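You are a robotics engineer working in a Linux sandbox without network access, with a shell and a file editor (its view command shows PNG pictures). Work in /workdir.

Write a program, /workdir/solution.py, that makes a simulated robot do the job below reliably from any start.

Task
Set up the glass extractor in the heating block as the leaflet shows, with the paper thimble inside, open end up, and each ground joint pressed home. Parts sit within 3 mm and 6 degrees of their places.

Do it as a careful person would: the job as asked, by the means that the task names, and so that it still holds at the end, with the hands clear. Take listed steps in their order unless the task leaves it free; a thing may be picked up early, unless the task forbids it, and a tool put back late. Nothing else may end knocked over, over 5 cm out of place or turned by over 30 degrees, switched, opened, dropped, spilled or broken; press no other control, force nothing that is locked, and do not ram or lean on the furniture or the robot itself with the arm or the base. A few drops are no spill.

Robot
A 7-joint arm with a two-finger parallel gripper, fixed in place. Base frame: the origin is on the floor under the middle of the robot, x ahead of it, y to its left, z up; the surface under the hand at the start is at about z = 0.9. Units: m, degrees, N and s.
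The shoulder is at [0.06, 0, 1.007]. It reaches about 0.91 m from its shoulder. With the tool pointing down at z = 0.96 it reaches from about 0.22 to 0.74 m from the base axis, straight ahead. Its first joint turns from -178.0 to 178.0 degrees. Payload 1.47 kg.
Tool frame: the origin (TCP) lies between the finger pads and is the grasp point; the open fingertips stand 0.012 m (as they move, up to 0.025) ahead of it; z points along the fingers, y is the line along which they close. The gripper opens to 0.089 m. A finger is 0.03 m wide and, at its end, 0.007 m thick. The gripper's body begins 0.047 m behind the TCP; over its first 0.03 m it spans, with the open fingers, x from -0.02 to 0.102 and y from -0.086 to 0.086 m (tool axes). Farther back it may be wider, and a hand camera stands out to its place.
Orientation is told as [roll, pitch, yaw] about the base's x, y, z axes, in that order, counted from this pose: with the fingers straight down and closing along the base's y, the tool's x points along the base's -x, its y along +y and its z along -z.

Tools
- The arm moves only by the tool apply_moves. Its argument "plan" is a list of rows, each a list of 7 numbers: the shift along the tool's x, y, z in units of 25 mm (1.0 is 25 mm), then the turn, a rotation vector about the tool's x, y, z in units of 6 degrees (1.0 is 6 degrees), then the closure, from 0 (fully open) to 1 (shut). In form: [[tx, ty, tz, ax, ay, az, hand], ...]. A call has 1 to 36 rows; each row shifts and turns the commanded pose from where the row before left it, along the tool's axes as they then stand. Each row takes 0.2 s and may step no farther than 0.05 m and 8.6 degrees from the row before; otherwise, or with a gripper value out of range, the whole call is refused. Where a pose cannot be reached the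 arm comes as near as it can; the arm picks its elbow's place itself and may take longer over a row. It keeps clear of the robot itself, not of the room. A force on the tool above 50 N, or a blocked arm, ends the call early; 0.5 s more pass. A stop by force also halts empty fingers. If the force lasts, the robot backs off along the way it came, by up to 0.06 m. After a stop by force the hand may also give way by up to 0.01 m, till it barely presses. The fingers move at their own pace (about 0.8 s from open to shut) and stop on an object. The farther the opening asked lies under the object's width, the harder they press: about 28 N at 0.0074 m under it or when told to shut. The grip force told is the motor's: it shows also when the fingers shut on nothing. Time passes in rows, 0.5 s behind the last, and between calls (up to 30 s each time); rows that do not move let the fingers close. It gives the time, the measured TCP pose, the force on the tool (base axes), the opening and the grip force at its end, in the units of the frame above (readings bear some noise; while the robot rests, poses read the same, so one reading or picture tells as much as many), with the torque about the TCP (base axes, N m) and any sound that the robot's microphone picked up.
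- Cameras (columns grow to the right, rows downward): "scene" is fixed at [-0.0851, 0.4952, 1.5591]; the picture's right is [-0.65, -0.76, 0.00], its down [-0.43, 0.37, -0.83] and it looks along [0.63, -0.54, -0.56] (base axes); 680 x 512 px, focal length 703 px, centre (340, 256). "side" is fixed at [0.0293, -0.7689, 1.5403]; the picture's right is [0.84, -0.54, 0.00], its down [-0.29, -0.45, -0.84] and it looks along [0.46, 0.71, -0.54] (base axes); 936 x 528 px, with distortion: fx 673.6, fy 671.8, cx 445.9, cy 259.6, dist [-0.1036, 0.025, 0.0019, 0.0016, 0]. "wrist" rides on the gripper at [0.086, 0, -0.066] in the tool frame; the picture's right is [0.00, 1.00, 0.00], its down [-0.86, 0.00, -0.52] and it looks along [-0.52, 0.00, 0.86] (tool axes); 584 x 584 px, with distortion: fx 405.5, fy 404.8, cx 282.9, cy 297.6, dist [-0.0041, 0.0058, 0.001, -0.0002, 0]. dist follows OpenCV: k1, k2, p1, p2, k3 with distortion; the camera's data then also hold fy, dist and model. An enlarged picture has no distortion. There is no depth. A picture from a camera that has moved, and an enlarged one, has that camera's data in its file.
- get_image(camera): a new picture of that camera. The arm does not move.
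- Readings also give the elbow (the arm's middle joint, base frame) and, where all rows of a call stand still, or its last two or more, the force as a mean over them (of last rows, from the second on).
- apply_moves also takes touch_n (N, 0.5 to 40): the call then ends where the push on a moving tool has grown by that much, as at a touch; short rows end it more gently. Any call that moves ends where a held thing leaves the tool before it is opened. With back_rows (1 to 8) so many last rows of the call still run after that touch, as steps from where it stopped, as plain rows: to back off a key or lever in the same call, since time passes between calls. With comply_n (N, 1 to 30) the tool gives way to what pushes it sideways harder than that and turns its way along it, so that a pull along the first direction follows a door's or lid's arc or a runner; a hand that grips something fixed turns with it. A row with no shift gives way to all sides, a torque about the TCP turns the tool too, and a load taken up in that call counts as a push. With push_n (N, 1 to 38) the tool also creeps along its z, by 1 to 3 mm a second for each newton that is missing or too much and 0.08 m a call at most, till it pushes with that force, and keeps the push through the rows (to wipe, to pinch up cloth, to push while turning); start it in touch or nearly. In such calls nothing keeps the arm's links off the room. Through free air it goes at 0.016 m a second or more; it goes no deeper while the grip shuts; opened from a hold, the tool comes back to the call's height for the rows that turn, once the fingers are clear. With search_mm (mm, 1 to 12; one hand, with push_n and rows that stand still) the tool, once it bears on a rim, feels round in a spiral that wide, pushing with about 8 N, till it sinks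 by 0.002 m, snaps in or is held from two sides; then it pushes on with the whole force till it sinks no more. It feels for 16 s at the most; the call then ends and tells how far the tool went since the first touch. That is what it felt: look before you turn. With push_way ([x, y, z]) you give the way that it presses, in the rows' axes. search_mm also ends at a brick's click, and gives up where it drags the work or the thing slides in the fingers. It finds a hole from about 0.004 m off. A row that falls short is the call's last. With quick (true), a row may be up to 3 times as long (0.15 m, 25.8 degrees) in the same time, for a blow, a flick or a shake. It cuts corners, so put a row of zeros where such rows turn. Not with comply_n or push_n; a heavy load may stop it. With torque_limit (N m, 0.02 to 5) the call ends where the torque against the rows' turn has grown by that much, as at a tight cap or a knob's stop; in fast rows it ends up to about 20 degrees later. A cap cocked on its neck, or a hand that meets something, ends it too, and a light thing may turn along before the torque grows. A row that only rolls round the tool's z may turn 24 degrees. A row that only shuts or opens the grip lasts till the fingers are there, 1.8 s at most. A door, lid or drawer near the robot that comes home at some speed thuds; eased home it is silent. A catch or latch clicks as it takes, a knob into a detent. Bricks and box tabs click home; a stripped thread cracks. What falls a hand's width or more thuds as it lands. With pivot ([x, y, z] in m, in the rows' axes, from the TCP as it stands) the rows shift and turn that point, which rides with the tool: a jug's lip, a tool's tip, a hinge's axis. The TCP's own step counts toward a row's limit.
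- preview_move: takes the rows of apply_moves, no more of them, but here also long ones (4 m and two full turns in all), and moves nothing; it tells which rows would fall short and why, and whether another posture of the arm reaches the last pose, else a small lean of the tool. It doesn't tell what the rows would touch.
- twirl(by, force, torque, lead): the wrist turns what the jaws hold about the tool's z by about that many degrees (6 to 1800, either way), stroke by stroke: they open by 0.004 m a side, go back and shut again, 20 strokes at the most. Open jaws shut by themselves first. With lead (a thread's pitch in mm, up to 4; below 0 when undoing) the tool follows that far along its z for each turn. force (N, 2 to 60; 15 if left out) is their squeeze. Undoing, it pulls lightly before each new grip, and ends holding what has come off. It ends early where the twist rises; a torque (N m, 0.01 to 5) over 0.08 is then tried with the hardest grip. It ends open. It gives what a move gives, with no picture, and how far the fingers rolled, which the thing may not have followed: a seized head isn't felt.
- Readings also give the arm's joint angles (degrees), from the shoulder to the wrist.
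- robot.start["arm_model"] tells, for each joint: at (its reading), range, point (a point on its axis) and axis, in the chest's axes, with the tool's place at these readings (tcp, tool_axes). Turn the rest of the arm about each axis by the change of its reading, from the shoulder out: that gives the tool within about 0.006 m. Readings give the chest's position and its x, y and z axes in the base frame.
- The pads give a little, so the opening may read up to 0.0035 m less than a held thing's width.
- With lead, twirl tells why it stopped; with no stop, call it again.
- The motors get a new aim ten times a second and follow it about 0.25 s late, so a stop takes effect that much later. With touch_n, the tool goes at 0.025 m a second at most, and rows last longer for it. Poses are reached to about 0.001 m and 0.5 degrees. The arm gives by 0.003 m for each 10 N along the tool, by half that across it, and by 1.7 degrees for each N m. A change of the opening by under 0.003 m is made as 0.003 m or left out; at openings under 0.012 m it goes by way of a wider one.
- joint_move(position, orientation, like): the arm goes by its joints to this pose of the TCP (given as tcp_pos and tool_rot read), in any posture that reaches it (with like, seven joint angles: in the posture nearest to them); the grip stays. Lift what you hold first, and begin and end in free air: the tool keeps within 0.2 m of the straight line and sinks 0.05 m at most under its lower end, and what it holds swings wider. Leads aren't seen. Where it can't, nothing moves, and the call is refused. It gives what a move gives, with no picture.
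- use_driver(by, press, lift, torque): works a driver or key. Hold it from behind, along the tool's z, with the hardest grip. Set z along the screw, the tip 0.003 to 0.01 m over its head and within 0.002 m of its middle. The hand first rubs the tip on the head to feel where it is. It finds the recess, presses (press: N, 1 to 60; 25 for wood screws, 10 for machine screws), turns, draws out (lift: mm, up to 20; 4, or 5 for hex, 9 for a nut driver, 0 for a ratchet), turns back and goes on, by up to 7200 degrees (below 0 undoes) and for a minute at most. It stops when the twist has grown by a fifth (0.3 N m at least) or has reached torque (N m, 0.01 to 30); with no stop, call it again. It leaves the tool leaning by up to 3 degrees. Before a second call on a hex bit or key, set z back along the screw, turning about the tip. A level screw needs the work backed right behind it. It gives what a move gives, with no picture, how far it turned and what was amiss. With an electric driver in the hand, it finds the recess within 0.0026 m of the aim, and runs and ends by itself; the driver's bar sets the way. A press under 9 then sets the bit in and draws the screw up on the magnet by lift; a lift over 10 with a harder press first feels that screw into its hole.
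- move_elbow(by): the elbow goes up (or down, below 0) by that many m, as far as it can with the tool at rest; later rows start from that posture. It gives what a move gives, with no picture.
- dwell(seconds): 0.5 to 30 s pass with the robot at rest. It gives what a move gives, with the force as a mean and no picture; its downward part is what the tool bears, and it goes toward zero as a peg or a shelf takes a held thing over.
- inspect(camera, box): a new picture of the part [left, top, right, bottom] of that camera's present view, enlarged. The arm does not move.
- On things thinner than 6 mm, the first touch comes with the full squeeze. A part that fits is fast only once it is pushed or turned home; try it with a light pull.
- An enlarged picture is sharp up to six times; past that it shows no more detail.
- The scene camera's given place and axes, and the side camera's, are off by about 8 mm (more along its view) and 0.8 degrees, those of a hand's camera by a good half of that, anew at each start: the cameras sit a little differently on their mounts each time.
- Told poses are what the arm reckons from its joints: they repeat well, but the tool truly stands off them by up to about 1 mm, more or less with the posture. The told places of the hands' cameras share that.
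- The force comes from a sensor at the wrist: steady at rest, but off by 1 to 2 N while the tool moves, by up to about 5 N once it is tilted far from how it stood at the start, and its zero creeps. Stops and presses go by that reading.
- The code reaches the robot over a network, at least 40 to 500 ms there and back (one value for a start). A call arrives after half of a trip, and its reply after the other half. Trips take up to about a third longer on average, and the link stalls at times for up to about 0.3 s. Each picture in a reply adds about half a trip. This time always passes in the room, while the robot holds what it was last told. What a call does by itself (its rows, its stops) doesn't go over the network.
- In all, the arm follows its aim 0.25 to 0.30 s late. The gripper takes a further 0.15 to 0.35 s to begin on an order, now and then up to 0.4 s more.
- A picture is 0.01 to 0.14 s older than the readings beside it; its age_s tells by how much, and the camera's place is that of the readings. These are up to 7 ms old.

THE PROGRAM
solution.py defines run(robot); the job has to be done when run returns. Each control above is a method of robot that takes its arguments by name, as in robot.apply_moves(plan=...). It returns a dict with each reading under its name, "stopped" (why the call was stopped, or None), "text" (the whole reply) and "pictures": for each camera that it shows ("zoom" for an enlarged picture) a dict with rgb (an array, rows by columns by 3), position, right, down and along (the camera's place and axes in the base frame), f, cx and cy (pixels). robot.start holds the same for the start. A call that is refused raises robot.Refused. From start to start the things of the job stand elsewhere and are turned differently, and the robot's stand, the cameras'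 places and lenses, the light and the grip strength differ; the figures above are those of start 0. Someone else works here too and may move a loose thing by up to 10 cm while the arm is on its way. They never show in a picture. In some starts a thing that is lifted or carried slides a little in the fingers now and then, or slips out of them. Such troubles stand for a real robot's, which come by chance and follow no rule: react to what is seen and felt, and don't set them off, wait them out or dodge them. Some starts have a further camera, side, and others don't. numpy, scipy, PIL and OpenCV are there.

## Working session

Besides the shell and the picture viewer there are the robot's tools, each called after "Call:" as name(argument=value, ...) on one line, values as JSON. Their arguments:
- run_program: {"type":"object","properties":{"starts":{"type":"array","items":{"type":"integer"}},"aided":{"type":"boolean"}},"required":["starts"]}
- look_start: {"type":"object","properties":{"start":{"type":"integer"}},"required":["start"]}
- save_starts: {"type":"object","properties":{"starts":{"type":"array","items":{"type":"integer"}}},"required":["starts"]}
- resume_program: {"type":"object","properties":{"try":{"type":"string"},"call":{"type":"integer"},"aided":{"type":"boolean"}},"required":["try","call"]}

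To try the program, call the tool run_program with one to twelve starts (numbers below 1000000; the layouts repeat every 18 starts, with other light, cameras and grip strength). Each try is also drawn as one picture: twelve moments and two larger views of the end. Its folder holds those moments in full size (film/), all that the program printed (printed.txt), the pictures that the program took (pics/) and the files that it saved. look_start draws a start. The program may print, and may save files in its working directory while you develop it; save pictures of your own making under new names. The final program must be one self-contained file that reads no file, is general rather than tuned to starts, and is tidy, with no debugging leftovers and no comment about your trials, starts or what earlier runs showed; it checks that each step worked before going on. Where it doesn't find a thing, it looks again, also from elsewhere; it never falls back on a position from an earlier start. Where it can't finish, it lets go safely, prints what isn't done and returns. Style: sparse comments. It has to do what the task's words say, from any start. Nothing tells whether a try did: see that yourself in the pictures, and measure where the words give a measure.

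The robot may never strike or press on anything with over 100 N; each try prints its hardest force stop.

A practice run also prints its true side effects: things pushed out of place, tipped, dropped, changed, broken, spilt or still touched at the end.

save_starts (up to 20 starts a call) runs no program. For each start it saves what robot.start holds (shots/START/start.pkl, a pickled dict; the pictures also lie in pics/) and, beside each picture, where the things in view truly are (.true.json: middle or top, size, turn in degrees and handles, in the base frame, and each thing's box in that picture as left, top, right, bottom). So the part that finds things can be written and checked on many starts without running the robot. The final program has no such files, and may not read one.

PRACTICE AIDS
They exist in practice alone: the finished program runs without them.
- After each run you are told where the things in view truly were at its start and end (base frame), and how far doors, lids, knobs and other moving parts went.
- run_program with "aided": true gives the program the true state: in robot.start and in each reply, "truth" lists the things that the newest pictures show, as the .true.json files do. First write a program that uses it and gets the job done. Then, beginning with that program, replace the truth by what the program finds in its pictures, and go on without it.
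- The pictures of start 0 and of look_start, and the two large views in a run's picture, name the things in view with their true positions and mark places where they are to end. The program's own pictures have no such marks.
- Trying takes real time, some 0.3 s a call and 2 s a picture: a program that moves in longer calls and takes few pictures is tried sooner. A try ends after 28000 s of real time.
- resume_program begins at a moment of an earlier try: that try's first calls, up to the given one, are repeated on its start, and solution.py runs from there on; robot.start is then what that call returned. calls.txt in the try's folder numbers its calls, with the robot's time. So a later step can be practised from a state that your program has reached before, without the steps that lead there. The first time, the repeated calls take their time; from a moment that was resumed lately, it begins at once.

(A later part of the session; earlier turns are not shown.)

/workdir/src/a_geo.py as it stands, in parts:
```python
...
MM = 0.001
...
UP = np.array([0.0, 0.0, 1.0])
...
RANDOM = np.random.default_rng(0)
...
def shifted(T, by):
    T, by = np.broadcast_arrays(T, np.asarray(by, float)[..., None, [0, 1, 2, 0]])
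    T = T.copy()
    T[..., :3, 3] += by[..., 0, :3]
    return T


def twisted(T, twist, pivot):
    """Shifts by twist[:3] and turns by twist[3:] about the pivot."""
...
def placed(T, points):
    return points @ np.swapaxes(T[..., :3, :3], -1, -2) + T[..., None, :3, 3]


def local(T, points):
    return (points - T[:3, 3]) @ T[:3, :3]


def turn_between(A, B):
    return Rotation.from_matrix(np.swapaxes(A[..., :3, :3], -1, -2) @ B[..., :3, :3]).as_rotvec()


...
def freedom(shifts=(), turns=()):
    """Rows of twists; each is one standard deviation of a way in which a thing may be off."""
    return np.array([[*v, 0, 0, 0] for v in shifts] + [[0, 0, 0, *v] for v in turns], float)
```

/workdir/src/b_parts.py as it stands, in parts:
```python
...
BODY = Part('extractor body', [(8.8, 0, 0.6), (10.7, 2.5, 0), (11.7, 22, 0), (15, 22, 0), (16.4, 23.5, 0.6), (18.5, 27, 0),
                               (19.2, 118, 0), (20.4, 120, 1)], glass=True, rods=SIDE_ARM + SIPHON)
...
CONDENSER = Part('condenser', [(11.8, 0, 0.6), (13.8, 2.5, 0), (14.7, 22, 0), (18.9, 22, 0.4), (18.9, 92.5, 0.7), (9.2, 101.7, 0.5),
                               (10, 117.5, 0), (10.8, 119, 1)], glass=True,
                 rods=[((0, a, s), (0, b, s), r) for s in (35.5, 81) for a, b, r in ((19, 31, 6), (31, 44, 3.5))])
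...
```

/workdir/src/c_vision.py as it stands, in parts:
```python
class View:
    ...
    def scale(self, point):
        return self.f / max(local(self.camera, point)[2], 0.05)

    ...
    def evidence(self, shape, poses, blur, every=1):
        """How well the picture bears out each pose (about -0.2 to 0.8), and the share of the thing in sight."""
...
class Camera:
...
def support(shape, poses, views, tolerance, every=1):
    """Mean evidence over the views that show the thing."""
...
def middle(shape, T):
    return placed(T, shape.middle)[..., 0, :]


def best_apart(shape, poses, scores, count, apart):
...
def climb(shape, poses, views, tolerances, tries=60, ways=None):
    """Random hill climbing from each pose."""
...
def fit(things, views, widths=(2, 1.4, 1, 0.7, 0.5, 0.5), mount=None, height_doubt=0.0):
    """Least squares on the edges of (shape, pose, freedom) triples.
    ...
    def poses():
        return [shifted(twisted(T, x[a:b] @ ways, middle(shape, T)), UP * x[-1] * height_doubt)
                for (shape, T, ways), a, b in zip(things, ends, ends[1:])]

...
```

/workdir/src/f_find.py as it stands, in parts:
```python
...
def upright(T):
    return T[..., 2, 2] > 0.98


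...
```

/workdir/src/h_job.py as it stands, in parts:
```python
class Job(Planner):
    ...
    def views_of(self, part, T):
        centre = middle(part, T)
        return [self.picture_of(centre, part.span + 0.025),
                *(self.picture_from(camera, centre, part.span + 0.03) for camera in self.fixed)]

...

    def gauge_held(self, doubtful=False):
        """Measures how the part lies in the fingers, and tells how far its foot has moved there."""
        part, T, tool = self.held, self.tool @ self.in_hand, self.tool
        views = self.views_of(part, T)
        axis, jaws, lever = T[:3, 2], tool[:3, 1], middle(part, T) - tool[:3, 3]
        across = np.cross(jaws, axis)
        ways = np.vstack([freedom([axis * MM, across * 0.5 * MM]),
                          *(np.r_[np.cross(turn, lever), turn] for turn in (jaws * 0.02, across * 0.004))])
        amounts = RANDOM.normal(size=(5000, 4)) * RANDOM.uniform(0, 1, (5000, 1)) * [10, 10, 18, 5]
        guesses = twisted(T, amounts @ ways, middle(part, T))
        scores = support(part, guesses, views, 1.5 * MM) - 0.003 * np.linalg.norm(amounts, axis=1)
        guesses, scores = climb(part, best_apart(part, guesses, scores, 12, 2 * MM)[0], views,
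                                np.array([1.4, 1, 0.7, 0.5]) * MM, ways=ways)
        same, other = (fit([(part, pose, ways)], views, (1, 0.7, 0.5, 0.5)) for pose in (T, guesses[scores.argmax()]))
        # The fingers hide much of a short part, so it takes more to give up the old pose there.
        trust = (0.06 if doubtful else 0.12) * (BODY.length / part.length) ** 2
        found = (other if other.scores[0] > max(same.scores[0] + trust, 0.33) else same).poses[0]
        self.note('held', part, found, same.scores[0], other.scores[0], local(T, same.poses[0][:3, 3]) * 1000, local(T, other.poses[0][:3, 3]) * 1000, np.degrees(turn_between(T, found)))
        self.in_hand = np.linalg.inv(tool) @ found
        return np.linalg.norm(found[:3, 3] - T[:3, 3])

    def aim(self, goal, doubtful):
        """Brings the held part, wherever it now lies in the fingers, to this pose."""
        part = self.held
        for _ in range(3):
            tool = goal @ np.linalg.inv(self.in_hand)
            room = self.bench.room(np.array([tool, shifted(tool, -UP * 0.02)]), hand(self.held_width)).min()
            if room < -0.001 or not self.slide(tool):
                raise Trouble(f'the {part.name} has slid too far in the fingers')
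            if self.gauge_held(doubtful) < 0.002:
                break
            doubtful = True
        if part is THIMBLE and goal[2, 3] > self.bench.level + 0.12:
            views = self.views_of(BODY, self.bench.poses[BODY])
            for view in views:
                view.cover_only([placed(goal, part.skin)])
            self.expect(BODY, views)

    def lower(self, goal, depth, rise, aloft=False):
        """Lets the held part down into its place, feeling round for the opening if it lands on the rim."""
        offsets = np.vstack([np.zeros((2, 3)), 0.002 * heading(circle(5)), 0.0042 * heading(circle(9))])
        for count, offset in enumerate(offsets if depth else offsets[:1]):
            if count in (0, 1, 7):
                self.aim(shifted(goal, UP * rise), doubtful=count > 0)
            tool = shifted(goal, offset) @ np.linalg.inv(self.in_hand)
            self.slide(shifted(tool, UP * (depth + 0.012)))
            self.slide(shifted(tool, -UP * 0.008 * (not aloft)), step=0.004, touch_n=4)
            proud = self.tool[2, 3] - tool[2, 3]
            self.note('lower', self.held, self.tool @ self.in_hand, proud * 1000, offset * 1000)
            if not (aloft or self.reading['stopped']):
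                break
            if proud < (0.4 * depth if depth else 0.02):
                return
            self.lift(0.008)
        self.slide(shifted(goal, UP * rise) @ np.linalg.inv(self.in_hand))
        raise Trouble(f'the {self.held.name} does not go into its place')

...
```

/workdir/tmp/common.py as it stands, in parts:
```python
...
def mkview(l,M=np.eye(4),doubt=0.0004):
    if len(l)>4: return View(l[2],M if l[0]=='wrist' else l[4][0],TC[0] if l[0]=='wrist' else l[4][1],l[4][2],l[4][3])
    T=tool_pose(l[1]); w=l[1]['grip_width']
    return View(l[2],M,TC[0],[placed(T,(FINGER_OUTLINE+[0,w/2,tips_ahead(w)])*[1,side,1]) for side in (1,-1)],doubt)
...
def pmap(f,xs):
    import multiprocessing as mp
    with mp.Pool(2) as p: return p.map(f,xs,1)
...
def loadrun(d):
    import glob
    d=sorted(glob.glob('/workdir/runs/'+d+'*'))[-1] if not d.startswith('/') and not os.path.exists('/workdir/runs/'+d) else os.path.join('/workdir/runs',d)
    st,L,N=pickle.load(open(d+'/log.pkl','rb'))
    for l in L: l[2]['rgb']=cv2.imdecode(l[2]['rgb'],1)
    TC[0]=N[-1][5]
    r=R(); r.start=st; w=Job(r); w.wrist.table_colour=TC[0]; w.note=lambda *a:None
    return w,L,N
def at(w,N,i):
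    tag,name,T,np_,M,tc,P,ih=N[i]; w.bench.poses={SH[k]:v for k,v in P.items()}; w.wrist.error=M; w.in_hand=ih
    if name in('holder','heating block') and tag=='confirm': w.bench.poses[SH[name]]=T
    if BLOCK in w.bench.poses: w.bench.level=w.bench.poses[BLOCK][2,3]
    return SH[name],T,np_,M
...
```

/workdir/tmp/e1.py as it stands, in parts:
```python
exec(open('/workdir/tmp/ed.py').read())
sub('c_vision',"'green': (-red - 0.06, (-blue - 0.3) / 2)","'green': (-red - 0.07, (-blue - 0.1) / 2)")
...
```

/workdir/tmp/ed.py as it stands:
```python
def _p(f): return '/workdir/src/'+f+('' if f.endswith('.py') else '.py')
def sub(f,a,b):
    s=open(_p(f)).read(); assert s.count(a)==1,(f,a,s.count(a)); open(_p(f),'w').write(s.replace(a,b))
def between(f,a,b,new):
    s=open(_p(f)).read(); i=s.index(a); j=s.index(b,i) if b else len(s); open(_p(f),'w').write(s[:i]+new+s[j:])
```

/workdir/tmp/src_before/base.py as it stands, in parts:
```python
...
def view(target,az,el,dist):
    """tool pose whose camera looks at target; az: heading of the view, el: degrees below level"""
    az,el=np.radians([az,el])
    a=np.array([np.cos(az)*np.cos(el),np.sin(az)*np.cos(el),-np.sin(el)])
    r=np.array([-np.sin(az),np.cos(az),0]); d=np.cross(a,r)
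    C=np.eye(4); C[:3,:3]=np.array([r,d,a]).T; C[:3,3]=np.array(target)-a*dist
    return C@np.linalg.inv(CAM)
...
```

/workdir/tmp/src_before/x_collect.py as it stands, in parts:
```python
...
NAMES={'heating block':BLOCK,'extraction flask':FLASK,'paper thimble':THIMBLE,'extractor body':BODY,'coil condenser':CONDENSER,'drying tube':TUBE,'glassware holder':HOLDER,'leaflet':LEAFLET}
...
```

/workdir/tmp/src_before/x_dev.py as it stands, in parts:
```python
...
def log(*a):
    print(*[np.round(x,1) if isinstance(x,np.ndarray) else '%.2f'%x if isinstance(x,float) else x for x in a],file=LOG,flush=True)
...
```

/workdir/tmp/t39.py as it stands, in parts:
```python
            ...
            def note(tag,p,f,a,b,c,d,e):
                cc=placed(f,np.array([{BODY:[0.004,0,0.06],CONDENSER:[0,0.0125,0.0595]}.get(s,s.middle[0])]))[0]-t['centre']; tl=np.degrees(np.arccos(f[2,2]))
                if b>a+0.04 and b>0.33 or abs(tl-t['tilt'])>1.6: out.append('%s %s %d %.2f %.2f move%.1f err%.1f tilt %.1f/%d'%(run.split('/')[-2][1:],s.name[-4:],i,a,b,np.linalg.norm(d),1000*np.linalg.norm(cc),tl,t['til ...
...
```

```bash
cd /workdir && python3 - <<'E'
exec(open('/workdir/tmp/ed.py').read())
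between('h_job',"    def gauge_held(self","    def aim(self",'''    def gauge_held(self, doubtful=False):
        """Measures how the part lies in the fingers, and tells how far its foot has moved there."""
        part, T, tool = self.held, self.tool @ self.in_hand, self.tool
        views = self.views_of(part, T)
        axis, jaws, lever = T[:3, 2], tool[:3, 1], middle(part, T) - tool[:3, 3]
        across = np.cross(jaws, axis)
        ways = np.vstack([freedom([axis * MM, across * 0.5 * MM]),
                          *(np.r_[np.cross(turn, lever), turn] for turn in (jaws * 0.02, across * 0.004))])
        amounts = RANDOM.normal(size=(5000, 4)) * RANDOM.uniform(0, 1, (5000, 1)) * [10, 10, 18, 5]
        guesses = twisted(T, amounts @ ways, middle(part, T))
        # Colours find a part that has moved far, but only its edges tell whether it has moved at all.
        bare = copy.copy(part)
        bare.spots = []
        scores = [support(shape, guesses, views, 1.5 * MM) - 0.003 * np.linalg.norm(amounts, axis=1) for shape in (part, bare)]
        guesses = np.vstack([best_apart(part, guesses, score, 8, 2 * MM)[0] for score in scores])
        guesses, scores = climb(bare, guesses, views, np.array([1.4, 1, 0.7, 0.5]) * MM, ways=ways)
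        fits = [fit([(bare, pose, ways)], views, (1, 0.7, 0.5, 0.5)) for pose in (T, *best_apart(part, guesses, scores, 3, 2 * MM)[0])]
        scores = [sum(view.evidence(bare, pose[None], 0.5 * MM * view.scale(tool[:3, 3]))[0][0] for view in aligned)
                  for (pose,), _, aligned, _ in fits]
        scores[0] += 0.08 if doubtful else 0.13
        found = fits[np.argmax(scores)].poses[0]
        self.note('held', part, found, scores[0] - (0.08 if doubtful else 0.13), max(scores[1:]), local(T, fits[0].poses[0][:3, 3]) * 1000, local(T, fits[1 + np.argmax(scores[1:])].poses[0][:3, 3]) * 1000, np.degrees(turn_between(T, found)))
        self.in_hand = np.linalg.inv(tool) @ found
        return np.linalg.norm(found[:3, 3] - T[:3, 3])

''')
sub('h_job',"proud < (0.4 * depth if depth else 0.02)","proud < (0.6 * depth if depth else 0.02)")
E
cat > tmp/t57.py <<'E'
exec(open('tmp/common.py').read())
import glob
def cen(s,T): return placed(T,np.array([{BODY:[0.004,0,0.06],CONDENSER:[0,0.0125,0.0595]}.get(s,s.middle[0])]))[0]
def one(run):
    w,L,N=loadrun(os.path.dirname(run)); out=[]; rng=np.random.default_rng(1)
    for i,x in enumerate(N):
        if x[0]!='held': continue
        s,T,n,M=at(w,N,i); k=1
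        while L[n-k][0]!='wrist': k+=1
        w.reading=L[n-1][1]; tool=w.tool
        t=L[n-1][3][[k for k,v in NAMES.items() if v is s][0]]
        if np.linalg.norm(cen(s,T)-t['centre'])>0.0025: continue
        V=[mkview(l,M) for l in L[n-k:n]]
        jaws=tool[:3,1]
        for kind in ('none','slide','pivot','big')[:4 if s.rods else 3]:
            if kind!='none' and not upright(T): continue
            P=T if kind=='none' else shifted(T,UP*rng.uniform(4,9)*MM) if kind=='slide' else twisted(T,np.r_[0,0,0,jaws*np.radians(rng.uniform(*((5,14) if kind=='pivot' else (15,30))))*rng.choice([-1,1])],tool[:3,3])
            w.views_of=lambda *a:V; w.held=s; w.in_hand=np.linalg.inv(tool)@P
            got=[]; w.note=lambda *a:got.append(a); w.gauge_held(); g=got[0]
            out.append((s.name+('' if upright(T) else ' lie'),kind,[np.linalg.norm(placed(P,d[None]*MM)[0]-T[:3,3])*1000 for d in g[5:7]],g[4]-g[3],os.path.basename(os.path.dirname(run)),i))
    return out
A=sum(pmap(one,sorted(glob.glob('/workdir/runs/02[45]*/log.pkl'))),[])
for name in sorted({a[0] for a in A}):
    B=[a for a in A if a[0]==name]
    bad=[a for a in B if a[2][1]>3 and a[2][1]>a[2][0]+1]; good=[a for a in B if a[2][0]>3 and a[2][1]<3]; need=[a for a in B if a[2][0]>3]
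    print(name,'n',len(B),'bad',len(bad),np.sort([a[3] for a in bad])[-4:],'good',len(good),'of',len(need),np.percentile([a[3] for a in good] or [0],[0,10,25,50]),[(a[1],np.round(a[2]).tolist(),round(float(a[3]),2),a[4][2:],a[5]) for a in B if a[2][1]>3 and a[3]>0.08][:7])
E
time timeout 580 python3 tmp/t57.py
```

```text
condenser n 104 bad 2 [-0.    0.03] good 72 of 78 [0.13 0.3  0.39 0.57] [('slide', [6.0, 4.0], 0.18, '4_start15', 81), ('pivot', [8.0, 8.0], 0.16, '4_start15', 81), ('big', [32.0, 5.0], 0.16, '4_start15', 81), ('slide', [8.0, 3.0], 0.2, '5_start24', 52), ('slide', [5.0, 4.0], 0.17, '5_start25', 49), ('big', [58.0, 3.0], 0.7, '5_start25', 49)]
condenser lie n 12 bad 0 [] good 0 of 0 [0. 0. 0. 0.] []
drying tube n 39 bad 2 [0.03 0.1 ] good 22 of 26 [0.06 0.11 0.13 0.17] [('slide', [6.0, 4.0], 0.22, '4_start12', 59), ('none', [0.0, 6.0], 0.1, '5_start25', 58), ('slide', [6.0, 5.0], 0.14, '5_start25', 58), ('pivot', [9.0, 6.0], 0.15, '5_start25', 58)]
extractor body n 120 bad 0 [] good 90 of 90 [0.2  0.34 0.43 0.62] []
extractor body lie n 20 bad 1 [0.03] good 0 of 0 [0. 0. 0. 0.] []
flask n 42 bad 0 [] good 28 of 28 [0.27 0.45 0.5  0.63] []
thimble n 42 bad 0 [] good 28 of 28 [0.16 0.24 0.35 0.4 ] []
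real	2m46.100s
user	5m11.335s
sys	0m6.226s
```

```bash
cd /workdir; ls; wc -l src/*.py; cat dev.sh build.sh
```

```text
build.sh
data
dev.sh
lg.sh
log.txt
pics
runs
shots
show.sh
sm.py
solution.py
src
start0
tmp
  117 src/a_geo.py
  208 src/b_parts.py
   28 src/base.py
  237 src/c_vision.py
  170 src/d_arm.py
   16 src/dbg.py
  159 src/e_robot.py
   45 src/exp.py
  265 src/f_find.py
  120 src/g_plan.py
  256 src/h_job.py
   48 src/kin.py
   23 src/viz.py
   35 src/x_collect.py
   50 src/x_dev.py
   25 src/x_survey.py
 1802 total
cd /workdir; bash build.sh a_geo b_parts c_vision d_arm e_robot f_find g_plan h_job x_dev
cd /workdir/src; for f in "$@"; do cat $f.py; echo; done | cat -s | python3 -c "
import sys,re
s=sys.stdin.read()
s=re.sub(r'\n+(class |def )',r'\n\n\n\1',s)
s=re.sub(r'(\n    [^\n]*)\n\n([A-Z_]+(, [A-Z_]+)* = )',r'\1\n\n\n\2',s)
print(s.rstrip())" > ../solution.py
```

```bash
cd /workdir; cat src/h_job.py
```

```text
class Job(Planner):
    def __init__(self, robot):
        super().__init__(robot)
        self.surveyed, self.done, self.doubted = False, 0, []

    def lift(self, by, **options):
        return self.slide(shifted(self.tool, UP * by), **options)

    def centred(self, T):
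        """A part's pose in the tool frame once the jaws have shut on it."""
        in_hand = np.linalg.inv(self.tool) @ T
        in_hand = frame(in_hand[:3, 3], in_hand[:3, 2] * [1, 0, 1], in_hand[:3, 0])
        in_hand[1, 3] = 0
        return in_hand

    def views_of(self, part, T):
        centre = middle(part, T)
        return [self.picture_of(centre, part.span + 0.025),
                *(self.picture_from(camera, centre, part.span + 0.03) for camera in self.fixed)]

    def expect(self, part, views):
        """Makes sure that a part is still there, unless a closer look has already cleared such a doubt."""
        T = self.bench.poses[part]
        score = climb(part, T[None], views, np.array([2, 1.4, 1]) * MM)[1][0]
        self.note('hover', part, T, score)
        if score < 0.12 and not any(np.linalg.norm(T[:3, 3] - place) < 0.005 for place in self.doubted):
            self.doubted.append(T[:3, 3])
            raise Trouble(f'the {part.name} is no longer in its place')

    def grasp(self, move):
        part, T = move.part, self.bench.poses[move.part]
        self.set_opening(move.opening)
        if not self.travel(shifted(T @ move.grip, UP * 0.05), move.over_part):
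            raise Trouble(f'there is no way to the {part.name}')
        self.expect(part, [self.picture_of(middle(part, T), part.span + 0.015)])
        self.slide(shifted(T @ move.grip, UP * 0.04))
        if not self.slide(T @ move.grip, touch_n=8):
            self.lift(0.05)
            raise Trouble(f'the fingers met something at the {part.name}')
        width = self.set_opening(move.width - 0.004 if part is THIMBLE else 0)
        if not -0.0045 < width - move.width < 0.003 or self.reading['grip_force'] < 4:
            self.set_opening(move.opening)
            self.lift(0.05)
            raise Trouble(f'the fingers missed the {part.name}')
        self.held, self.in_hand, self.held_width = part, self.centred(T), width
        self.ends = [T, move.goal]
        self.vacated.append(middle(part, T))
        del self.bench.poses[part]

    def gauge_held(self, doubtful=False):
        """Measures how the part lies in the fingers, and tells how far its foot has moved there."""
        part, T, tool = self.held, self.tool @ self.in_hand, self.tool
        views = self.views_of(part, T)
        axis, jaws, lever = T[:3, 2], tool[:3, 1], middle(part, T) - tool[:3, 3]
        across = np.cross(jaws, axis)
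        ways = np.vstack([freedom([axis * MM, across * 0.5 * MM]),
                          *(np.r_[np.cross(turn, lever), turn] for turn in (jaws * 0.02, across * 0.004))])
        amounts = RANDOM.normal(size=(5000, 4)) * RANDOM.uniform(0, 1, (5000, 1)) * [10, 10, 18, 5]
        guesses = twisted(T, amounts @ ways, middle(part, T))
        # Colours find a part that has moved far, but only its edges tell whether it has moved at all.
        bare = copy.copy(part)
        bare.spots = []
        scores = [support(shape, guesses, views, 1.5 * MM) - 0.003 * np.linalg.norm(amounts, axis=1) for shape in (part, bare)]
        guesses = np.vstack([best_apart(part, guesses, score, 8, 2 * MM)[0] for score in scores])
        guesses, scores = climb(bare, guesses, views, np.array([1.4, 1, 0.7, 0.5]) * MM, ways=ways)
        fits = [fit([(bare, pose, ways)], views, (1, 0.7, 0.5, 0.5)) for pose in (T, *best_apart(part, guesses, scores, 3, 2 * MM)[0])]
        scores = [sum(view.evidence(bare, pose[None], 0.5 * MM * view.scale(tool[:3, 3]))[0][0] for view in aligned)
                  for (pose,), _, aligned, _ in fits]
        scores[0] += 0.08 if doubtful else 0.13
        found = fits[np.argmax(scores)].poses[0]
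        self.note('held', part, found, scores[0] - (0.08 if doubtful else 0.13), max(scores[1:]), local(T, fits[0].poses[0][:3, 3]) * 1000, local(T, fits[1 + np.argmax(scores[1:])].poses[0][:3, 3]) * 1000, np.degrees(turn_between(T, found)))
        self.in_hand = np.linalg.inv(tool) @ found
        return np.linalg.norm(found[:3, 3] - T[:3, 3])

    def aim(self, goal, doubtful):
        """Brings the held part, wherever it now lies in the fingers, to this pose."""
        part = self.held
        for _ in range(3):
            tool = goal @ np.linalg.inv(self.in_hand)
            room = self.bench.room(np.array([tool, shifted(tool, -UP * 0.02)]), hand(self.held_width)).min()
            if room < -0.001 or not self.slide(tool):
                raise Trouble(f'the {part.name} has slid too far in the fingers')
            if self.gauge_held(doubtful) < 0.002:
                break
            doubtful = True
        if part is THIMBLE and goal[2, 3] > self.bench.level + 0.12:
            views = self.views_of(BODY, self.bench.poses[BODY])
            for view in views:
                view.cover_only([placed(goal, part.skin)])
            self.expect(BODY, views)

    def lower(self, goal, depth, rise, aloft=False):
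        """Lets the held part down into its place, feeling round for the opening if it lands on the rim."""
        offsets = np.vstack([np.zeros((2, 3)), 0.002 * heading(circle(5)), 0.0042 * heading(circle(9))])
        for count, offset in enumerate(offsets if depth else offsets[:1]):
            if count in (0, 1, 7):
                self.aim(shifted(goal, UP * rise), doubtful=count > 0)
            tool = shifted(goal, offset) @ np.linalg.inv(self.in_hand)
            self.slide(shifted(tool, UP * (depth + 0.012)))
            self.slide(shifted(tool, -UP * 0.008 * (not aloft)), step=0.004, touch_n=4)
            proud = self.tool[2, 3] - tool[2, 3]
            self.note('lower', self.held, self.tool @ self.in_hand, proud * 1000, offset * 1000)
            if not (aloft or self.reading['stopped']):
                break
            if proud < (0.6 * depth if depth else 0.02):
                return
            self.lift(0.008)
        self.slide(shifted(goal, UP * rise) @ np.linalg.inv(self.in_hand))
        raise Trouble(f'the {self.held.name} does not go into its place')

    def push(self, force, rows=4):
        return self.rows(np.zeros((rows, 6)), push_n=force, push_way=(-self.tool[2, :3]).tolist())['text']

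    def press_home(self):
        """Presses on the held part until every joint below it has been heard to snap in."""
        top = self.tool[2, 3]
        for force in (22, 30, 34, 38):
            if self.snaps < JOINTS[self.held] and self.tool[2, 3] > top - 0.02:
                self.push(force)
        self.push(2)

    def release(self, opening, rise):
        part, self.held = self.held, None
        self.bench.poses[part] = self.tool @ self.in_hand
        self.set_opening(opening)
        self.lift(rise)

    def carry(self, move):
        self.note('move', move.part, move.goal, move)
        self.grasp(move)
        self.lift(0.05, step=0.012)
        if not upright(self.ends[0]):
            self.gauge_held()
        if not self.travel(shifted(move.goal @ move.grip, UP * move.rise), move.over_goal):
            raise Trouble(f'there is no way to carry the {move.part.name}')
        self.lower(move.goal, move.depth, move.rise, aloft=move.final and move.part is THIMBLE)
        # The condenser cannot be turned by itself once it is fast, so it is pressed only after a look at its turn.
        if move.final and move.part in (BODY, TUBE):
            self.press_home()
        self.release(move.opening, move.rise)
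        self.bench.poses[move.part] = self.seat(move.part) if move.final else move.goal

    def set_down(self):
        """Puts the held part wherever it is safe."""
        part, grip, width = self.held, np.linalg.inv(self.in_hand), np.full(999, self.held_width)
        choices = [self.beds(part, side * grip[:3, 1]) for side in (1, -1)]
        for places in choices + [self.stands(part)] if part in HOLES else [self.stands(part)] + choices:
            costs, postures = self.handling(places.goals @ grip, width[:len(places.goals)], 0.004, places.rise, part)
            for k in np.argsort(costs + places.costs)[:4]:
                if np.isfinite(costs[k]) and self.travel(shifted(places.goals[k] @ grip, UP * places.rise), postures[k]):
                    self.lower(places.goals[k], places.depth, places.rise)
                    return self.release(self.held_width + 0.008, places.rise)
        raise Trouble(f'there is no place to put the {part.name}')

    def let_go(self):
        """Frees the hand after something went wrong."""
        for _ in range(2):
            with suppress(Trouble):
                if self.held:
                    self.set_down()
        if self.held:
            self.held, part = None, self.held
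            self.lift(self.bench.level - placed(self.tool @ self.in_hand, part.skin)[:, 2].min(), touch_n=4)
            self.bench.poses[part] = self.tool @ self.in_hand
            self.set_opening(self.held_width + 0.012)
        if self.bench.room(self.tool[None], hand(OPEN))[0] < 0.04:
            self.lift(0.06, touch_n=10)

    def seated(self, part):
        T, seat = self.bench.poses[part], self.seat(part)
        return upright(T) and np.linalg.norm(T[:3, 3] - seat[:3, 3]) < (0.008 if part is THIMBLE else 0.004)

    def skew(self, part):
        return wrap(azimuth(self.bench.poses[part][:3, 0]) - azimuth(self.bench.poses[BLOCK][:3, 0])) * bool(part.rods)

    def flaw(self, part):
        if abs(self.skew(part)) > np.radians(4):
            return f'the {part.name} is turned by {np.degrees(self.skew(part)):.0f} degrees'
        if self.snaps < JOINTS.get(part, 0):
            return f'the joint of the {part.name} was not heard to go home'
        return None

    def settle(self, part):
        """Turns a seated part right and presses it home; parts that are fast to each other share the error."""
        turning = [part, BODY] if part is CONDENSER and self.snaps >= JOINTS[part] else [part]
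        twist = np.r_[0, 0, 0, -UP * np.mean([self.skew(each) for each in turning])]
        goals = {each: twisted(self.bench.poses[each], twist, self.bench.poses[each][:3, 3]) for each in turning}
        move = self.plan(part, Places(goals[part][None], np.zeros(1), 0.0, 0.05))
        if move:
            self.note('move', part, move.goal, move)
            self.grasp(move)
            self.slide(shifted(move.goal @ move.grip, UP * MM), step=0.0003)
            self.press_home()
            self.release(move.opening, move.rise)
            self.bench.poses.update(goals)

    def install(self, part):
        settled = 0
        for _ in range(10):
            self.locate(part)
            if not self.seated(part):
                move = self.next_move(part)
                if not move:
                    raise Trouble(f'the {part.name} cannot be gripped where it is')
                self.carry(move)
            elif self.flaw(part) and settled < 3:
                settled += 1
                self.settle(part)
            else:
                return
        raise Trouble(f'the {part.name} does not get to its place')

    def take_stock(self):
        """Looks at how much of the stack still stands."""
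        self.locate(BLOCK)
        for part in PARTS[:self.done]:
            self.bench.poses[part] = self.seat(part)
        self.locate(HOLDER)
        for part in PARTS[:self.done][::-1]:
            if part is not THIMBLE:
                self.locate(part)
                if self.seated(part):
                    break
                self.done = PARTS.index(part)

    def work(self):
        if self.surveyed:
            self.let_go()
            self.take_stock()
        else:
            self.survey()
            self.surveyed = True
        for part in PARTS[self.done:]:
            self.install(part)
            self.done += 1

    def finish(self):
        """Takes the hand away and tells what is not done."""
        with suppress(Trouble, self.robot.Refused):
            self.let_go()
            self.park()
        flaws = [self.flaw(part) for part in PARTS[:self.done] if {BLOCK, part} <= set(self.bench.poses)]
        return [flaw for flaw in flaws if flaw] + [f'the {part.name} is not in its place' for part in PARTS[self.done:]]


def run(robot):
    job = Job(robot)
    for _ in range(12):
        try:
            job.work()
            break
        except (Trouble, robot.Refused) as trouble:
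            print(f'Setback: {trouble}.')
            job.note('trouble', BLOCK, np.eye(4), str(trouble))
    undone = job.finish()
    print(f'Not done: {"; ".join(undone)}.' if undone else 'The extractor is set up.')
```

```bash
cd /workdir; cat src/a_geo.py src/b_parts.py
```

```text
"""Builds the glass extractor in the heating block, as the leaflet shows.

Things are found by fitting edge models to pictures of the hand camera. A part that lies is stood up
first, then gripped anew so that it goes onto the stack with the turn that the leaflet gives it.
"""
import copy
import time
from collections import namedtuple
from contextlib import suppress
from itertools import product

import cv2
import numpy as np
from scipy.spatial.transform import Rotation

MM = 0.001
PERCENT = np.float32(0.01)
OPEN = 0.089
UP = np.array([0.0, 0.0, 1.0])
TOOL_DOWN = np.diag([-1.0, 1.0, -1.0])
RANDOM = np.random.default_rng(0)


class Trouble(Exception):
    """A step went wrong; the job is taken up again after a new look."""


def unit(v):
    v = np.asarray(v, float)
    return v / np.maximum(np.linalg.norm(v, axis=-1, keepdims=True), 1e-12)


def heading(angle):
    return np.stack([np.cos(angle), np.sin(angle), np.zeros_like(angle)], -1)


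def azimuth(v):
    return np.arctan2(v[..., 1], v[..., 0])


def wrap(angle):
    return (angle + np.pi) % (2 * np.pi) - np.pi


def circle(count):
    return np.arange(count) * 2 * np.pi / count


def grid(*axes):
    return [a.ravel() for a in np.meshgrid(*axes, indexing='ij')]


def frame(origin, z=UP, x=(1.0, 0.0, 0.0)):
    origin, z, x = np.broadcast_arrays(origin, unit(z), x)
    y = unit(np.cross(z, x))
    T = np.zeros(z.shape[:-1] + (4, 4))
    T[..., :3, :] = np.stack([np.cross(y, z), y, z, origin], -1)
    T[..., 3, 3] = 1
    return T


def shifted(T, by):
    T, by = np.broadcast_arrays(T, np.asarray(by, float)[..., None, [0, 1, 2, 0]])
    T = T.copy()
    T[..., :3, 3] += by[..., 0, :3]
    return T


def twisted(T, twist, pivot):
    """Shifts by twist[:3] and turns by twist[3:] about the pivot."""
    turn = Rotation.from_rotvec(twist[..., 3:]).as_matrix()
    out = np.broadcast_to(T, turn.shape[:-2] + (4, 4)).copy()
    out[..., :3, 3] -= pivot
    out[..., :3, :] = turn @ out[..., :3, :]
    out[..., :3, 3] += pivot + twist[..., :3]
    return out


def placed(T, points):
    return points @ np.swapaxes(T[..., :3, :3], -1, -2) + T[..., None, :3, 3]


def local(T, points):
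    return (points - T[:3, 3]) @ T[:3, :3]


def turn_between(A, B):
    return Rotation.from_matrix(np.swapaxes(A[..., :3, :3], -1, -2) @ B[..., :3, :3]).as_rotvec()


def rod_gap(points, a, b):
    t = np.clip(((points - a) * (b - a)).sum(-1) / ((b - a) ** 2).sum(-1), 0, 1)
    return np.linalg.norm(points - a - t[..., None] * (b - a), axis=-1)


def corner_distance(*gaps):
    return np.sqrt(sum(np.maximum(g, 0) ** 2 for g in gaps)) + np.minimum(np.max(gaps, 0), 0)


def tool_pose(reading):
    T = frame(reading['tcp_pos'])
    T[:3, :3] = Rotation.from_euler('xyz', reading['tool_rot'], degrees=True).as_matrix() @ TOOL_DOWN
    return T


def tool_angles(T):
    turn = T[:3, :3] @ TOOL_DOWN
    yaw = azimuth(turn[:, 0])
    rest = frame(0.0, UP, heading(yaw))[:3, :3].T @ turn
    return np.degrees([np.arctan2(-rest[1, 2], rest[1, 1]), np.arctan2(-rest[2, 0], rest[0, 0]), yaw]).tolist()


def freedom(shifts=(), turns=()):
    """Rows of twists; each is one standard deviation of a way in which a thing may be off."""
    return np.array([[*v, 0, 0, 0] for v in shifts] + [[0, 0, 0, *v] for v in turns], float)


class Shape:
    """What is seen of a thing: sharp edges, round walls with an outline, and coloured spots. Given in mm."""

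    def __init__(self, name, middle, glass=False):
        self.name, self.glass = name, glass
        self.middle = np.array([[0, 0, middle * MM]])
        self.edges = np.zeros((0, 13))
        self.walls = np.zeros((0, 11))
        self.spots, self.rods = [], []

    @property
    def span(self):
        return np.linalg.norm(self.skin - self.middle, axis=1).max()

    def edge(self, points, tangents, face_a, face_b, weight):
        rows = np.hstack(np.broadcast_arrays(points * MM, tangents, face_a, face_b))
        self.edges = np.vstack([self.edges, np.c_[rows, np.full(len(rows), weight)]])

    def line(self, a, b, face_a, face_b, step=12, weight=1.0):
        a, b = np.array(a, float), np.array(b, float)
        count = max(2, round(np.linalg.norm(b - a) / step))
        self.edge(a + np.outer((np.arange(count) + 0.5) / count, b - a), unit(b - a), face_a, face_b, weight)

    def arc(self, radius, height, face_a, face_b, weight=1.0, angles=None, x=0):
        angles = circle(round(8 + radius * 0.7)) if angles is None else angles
        out = heading(angles)
        self.edge(out * radius + [x, 0, height], np.cross(UP, out), out * face_a[0] + UP * face_a[1],
                  out * face_b[0] + UP * face_b[1], weight)

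    def wall(self, a, b, radius_a, radius_b, weight=1.0, hidden_within=0, step=6):
        a, b = np.array(a, float), np.array(b, float)
        length = np.linalg.norm(b - a)
        count = max(1, round(length / step))
        for t, side in zip(*grid((np.arange(count) + 0.5) / count, [-1, 1])):
            self.walls = np.vstack([self.walls, [*(a + t * (b - a)) * MM, *unit(b - a), (radius_a + t * (radius_b - radius_a)) * MM,
                                                 (radius_b - radius_a) / length, side, hidden_within * MM, weight]])

    def lathe(self, profile):
        """Profile of (radius, height, weight of the edge there), from the foot up."""
        corners = np.array([(0, profile[0][1], 0), *profile, (0, profile[-1][1], 0)], float)
        steps = np.diff(corners[:, :2], axis=0)
        faces = unit(np.c_[steps[:, 1], -steps[:, 0]])
        for i, (radius, height, weight) in enumerate(profile):
            if weight:
                self.arc(radius, height, faces[i], faces[i + 1], weight)
            if steps[i + 1, 1] > 2.5:
                self.wall((0, 0, height), (0, 0, corners[i + 2, 1]), radius, corners[i + 2, 0])

    def spot(self, colour, points, weight, either=1):
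        """Of each group of so many points, one has to show the colour."""
        self.spots.append((colour, np.array(points, float) * MM, weight, either))

    def outline(self, eye, every=1):
        """Points, tangents and weights as seen from each eye, all in the thing's own frame."""
        eye = eye[:, None].astype(np.float32)
        edges, walls = self.edges[::every].astype(np.float32), self.walls[::every].astype(np.float32)
        sight = eye - edges[:, :3]
        facing = np.maximum(np.einsum('nmk,mk->nm', sight, edges[:, 6:9]), np.einsum('nmk,mk->nm', sight, edges[:, 9:12])) > 0
        edge_weight = edges[:, 12] * np.where(facing, np.float32(1), np.float32(0.4 * self.glass))

        centre, axis, (radius, slope, side, hidden, weight) = walls[:, :3], walls[:, 3:6], walls[:, 6:].T
        sight = eye - centre
        along = np.einsum('nmk,mk->nm', sight, axis)
        across = sight - along[..., None] * axis
        reach = np.sqrt(np.einsum('nmk,nmk->nm', across, across)) + 1e-9
        cos = (radius + slope * along) / reach
        sin = side * np.sqrt(np.maximum(1 - cos ** 2, 0))
        out = (cos / reach)[..., None] * across + (sin / reach)[..., None] * np.cross(axis, across)
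        points = centre + radius[:, None] * out
        wall_weight = weight * (np.abs(cos) < 0.95) * np.minimum(2.5 * reach / np.hypot(reach, along), 1) ** 2
        if hidden.any():
            ray = eye - points
            last = (np.clip(eye[..., 2], 0, 2 * self.middle[0, 2]) - points[..., 2]) / (ray[..., 2] + 1e-9)
            nearest = np.clip(-(points * ray)[..., :2].sum(-1) / ((ray[..., :2] ** 2).sum(-1) + 1e-9), 0, last)
            wall_weight *= np.linalg.norm((points + nearest[..., None] * ray)[..., :2], axis=-1) >= hidden
        shape = (len(eye), len(edges), 3)
        return (np.concatenate([np.broadcast_to(edges[:, :3], shape), points], 1),
                np.concatenate([np.broadcast_to(edges[:, 3:6], shape), axis + slope[:, None] * out], 1),
                np.concatenate([edge_weight, wall_weight], 1))


class Part(Shape):
    """A round part whose z runs from its foot to its top, with rods (a, b, radius) standing out from it."""

    def __init__(self, name, profile, glass=False, rods=()):
        super().__init__(name, profile[-1][1] / 2, glass)
        self.lathe(profile)
        self.radii, self.heights = np.array(profile, float)[:, :2].T * MM
        self.length, self.radius = self.heights[-1], self.radii.max()
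        self.rods = [(np.array(a) * MM, np.array(b) * MM, radius * MM) for a, b, radius in rods]
        heights = np.linspace(0, self.length, 13)
        self.spine = np.c_[np.outer(heights, UP), np.interp(heights, self.heights, self.radii)][1:-1]
        skin = [heading(circle(10)) * np.interp(h, self.heights, self.radii) + UP * h for h in heights]
        self.skin = np.vstack(skin + [np.linspace(a, b, 4) + radius * way for a, b, radius in self.rods
                                      for way in np.vstack([np.eye(3), -np.eye(3)])])
        # What tells the part's turn about its axis while it lies, and while it stands.
        self.arms = self.pointer = self.branches(rods, [(0, 1.0)])

    def branches(self, rods, layers):
        """The outlines of rods alone; each layer lies so far outside them and has a weight."""
        shape = Shape(self.name, self.length / 2 / MM)
        shape.skin = self.skin
        for (a, b, radius), (beyond, weight) in product(rods, layers):
            shape.wall(a, b, radius + beyond, radius + beyond, weight, self.radius / MM + 1, step=3)
        return shape

    def rod_distance(self, points):
        return np.min([np.ones(points.shape[:-1])] + [rod_gap(points, a, b) - radius for a, b, radius in self.rods], 0)

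    def distance(self, points):
        height = points[..., 2]
        side = np.hypot(points[..., 0], points[..., 1]) - np.interp(height, self.heights, self.radii)
        return np.minimum(corner_distance(side, np.maximum(-height, height - self.length)), self.rod_distance(points))


class Holder(Shape):
    HALF = np.array([120, 40, 18]) * MM

    def __init__(self):
        super().__init__('holder', 18)
        corners = [(-120, -40), (120, -40), (120, 40), (-120, 40)]
        for a, b in zip(corners, corners[1:] + corners[:1]):
            out = np.cross(unit([b[0] - a[0], b[1] - a[1], 0]), UP)
            self.line((*a, 36), (*b, 36), UP, out)
        self.arc(12.7, 36, (0, 1), (0, 1), x=-85)
        self.arc(16, 36, (0, 1), (0, 1))
        self.spot('wood', [(x, y, 36) for x, y in zip(*grid([-108, -45, 45, 108], [-28, 28]))], 0.5)
        self.spot('dark', [(x + side, 0, 36) for x in (-85, 0) for side in (-6, 6)], 0.4)
        self.skin = np.array([(*c, z) for c in corners for z in (0, 36)]) * MM

    def distance(self, points):
        return corner_distance(*np.moveaxis(np.abs(points - self.middle[0]) - self.HALF, -1, 0))


class Leaflet(Shape):
    """A card that leans back towards its +y, with two rows of four panels."""
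    FOOT, SLOPE, FACE = np.array([0, -96, 6.5]), np.array([0, 0.5, 0.866]), np.array([0, -0.866, 0.5])

    def __init__(self):
        super().__init__('leaflet', 60)
        for x, high in [(-210, 140), (210, 140)] + [(x, 200) for x in np.linspace(-201, 201, 5)]:
            self.line(self.at(x, 7), self.at(x, high), self.FACE, self.FACE, step=20)
        for up in (0, 7, 137):
            self.line(self.at(-205, up), self.at(205, up), self.FACE, self.FACE, step=20)
        for a, b in zip(circle(10), circle(10) + 0.3):
            self.line(*(self.at(151 + 45 * np.cos(t), 63 + 45 * np.sin(t)) for t in (a, b)), self.FACE, self.FACE)
        self.spot('blue', [self.at(-50, 70), self.at(-14, 126)], 0.25)
        self.spot('white', [self.at(x, up) for x, up in zip(*grid([-190, -115, -85, -15, 15, 88, 110, 195], [18, 100]))], 0.5)
        self.skin = np.array([self.at(x, up) for x, up in zip(*grid([-214, 214], [-8, 300]))]) * MM

    def at(self, x, up):
        return self.FOOT + up * self.SLOPE + [x, 0, 0]

    def distance(self, points):
        return corner_distance(np.abs(points[..., 0]) - 0.21, (points - self.FOOT * MM) @ self.FACE, points[..., 2] - 0.268,
                               -0.096 - points[..., 1]) - 0.002


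HOLDER, LEAFLET = Holder(), Leaflet()

BLOCK = Part('heating block', [(60, 0, 0), (60, 44, 0), (58, 46, 1), (31, 46, 1)])
BLOCK.spot('white', heading(circle(8)) * 45 + UP * 46, 0.3)

FLASK = Part('flask', [(25.5, 0, 0), (26.8, 1.5, 0.6), (28, 3, 0), (28, 38, 0.3), (23.7, 52, 0), (13.7, 63, 0), (14.5, 83, 0),
                       (15.5, 85, 1.5)], glass=True)
FLASK.arc(13, 85, (0, 1), (-1, 0), 1.2)
FLASK.arc(12.4, 60.5, (0, 1), (-1, 0), 0.6)

THIMBLE = Part('thimble', [(11.5, 0, 0), (13.5, 4, 0), (13.5, 60, 1), (11.3, 60, 1)])
THIMBLE.spot('green', [(0, 0, 55)], 0.25)

SIDE_ARM = [((19, 0, 27.5), (29.4, 0, 37.5), 4), ((29.4, 0, 37.5), (29.4, 0, 84), 4), ((29.4, 0, 84), (19, 0, 92), 4)]
SIPHON = [((-23, -2.7, 31), (-23, -2.7, 82), 2), ((-23, 2.7, 40), (-23, 2.7, 82), 2)]
BODY = Part('extractor body', [(8.8, 0, 0.6), (10.7, 2.5, 0), (11.7, 22, 0), (15, 22, 0), (16.4, 23.5, 0.6), (18.5, 27, 0),
                               (19.2, 118, 0), (20.4, 120, 1)], glass=True, rods=SIDE_ARM + SIPHON)
# Glass shows many edges within its outline, so the lack of one just outside it counts too.
BODY.pointer = BODY.branches(SIDE_ARM, [(0, 1.0), (1.8, -0.6)])
BODY.arms.spot('teal', [(0, 0, s) for s in np.linspace(20, 100, 9)], -0.4)
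BODY.arc(16.8, 120, (0, 1), (-1, 0), 0.8)
BODY.arc(16, 31.8, (0, 1), (1, 0), 0.4)
BODY.spot('glints', [(0, 0, s) for s in np.linspace(6, 114, 10)], 0.3)
for a, b in ((-30, 12), (128, 164)):
    BODY.wall((0, 0, a), (0, 0, b), 19, 19, -1.0)

CONDENSER = Part('condenser', [(11.8, 0, 0.6), (13.8, 2.5, 0), (14.7, 22, 0), (18.9, 22, 0.4), (18.9, 92.5, 0.7), (9.2, 101.7, 0.5),
                               (10, 117.5, 0), (10.8, 119, 1)], glass=True,
                 rods=[((0, a, s), (0, b, s), r) for s in (35.5, 81) for a, b, r in ((19, 31, 6), (31, 44, 3.5))])
CONDENSER.arc(8.8, 119, (0, 1), (-1, 0), 0.7)
CONDENSER.spot('teal', [(0, 0, s) for s in np.linspace(33, 83, 8)], 0.4)
CONDENSER.spot('red', [25 * out + s * UP for s in (35.5, 81) for out in heading(circle(10))], 0.3, either=10)
CONDENSER.arms.spot('red', [(0, 25, 35.5), (0, 25, 81)], 0.4)

TUBE = Part('drying tube', [(4.8, 0, 0.4), (6, 1.5, 0), (7.2, 15, 0), (10.8, 15.3, 0), (13, 18, 0.3), (13, 42, 0.5), (13, 44.5, 0.8),
                            (13, 53.2, 1), (11, 55, 1.3)])
TUBE.spot('blue', heading(circle(8)) * 13 + UP * 33, 0.25, either=8)
TUBE.spot('white', [(0, 0, 55)], 0.1)

PARTS = [FLASK, BODY, THIMBLE, CONDENSER, TUBE]
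# What each part goes onto, how high its foot then is on that, and how deep it dips in.
SEATS = {FLASK: (BLOCK, 0.014, 0.032), BODY: (FLASK, 0.063, 0.022), THIMBLE: (BODY, 0.034, 0.046),
         CONDENSER: (BODY, 0.098, 0.022), TUBE: (CONDENSER, 0.104, 0.015)}
JOINTS = {BODY: 1, CONDENSER: 2, TUBE: 3}
HOLES = {BODY: (-0.085, 0, 0.014), CONDENSER: (0, 0, 0.014), TUBE: (0.08, 0, 0.021)}
# Where the fingers may take a part: the height that they stay beyond, towards which end, the width there,
# and how poorly that holds it while it is level.
GRIPS = {FLASK: [(0.066, 1, 0.031, 0)], THIMBLE: [(0.048, 1, 0.027, 0), (0.043, 1, 0.027, 0)], TUBE: [(0.028, 1, 0.026, 0)],
         BODY: [(0.097, 1, 0.0408, 0), (0.105, 1, 0.0408, 1), (0.021, -1, 0.0234, 1), (0.014, -1, 0.0228, 2)],
         CONDENSER: [(0.103, 1, 0.0216, 3), (0.0433, 1, 0.0378, 0), (0.021, -1, 0.0294, 1), (0.014, -1, 0.0288, 2)]}
```

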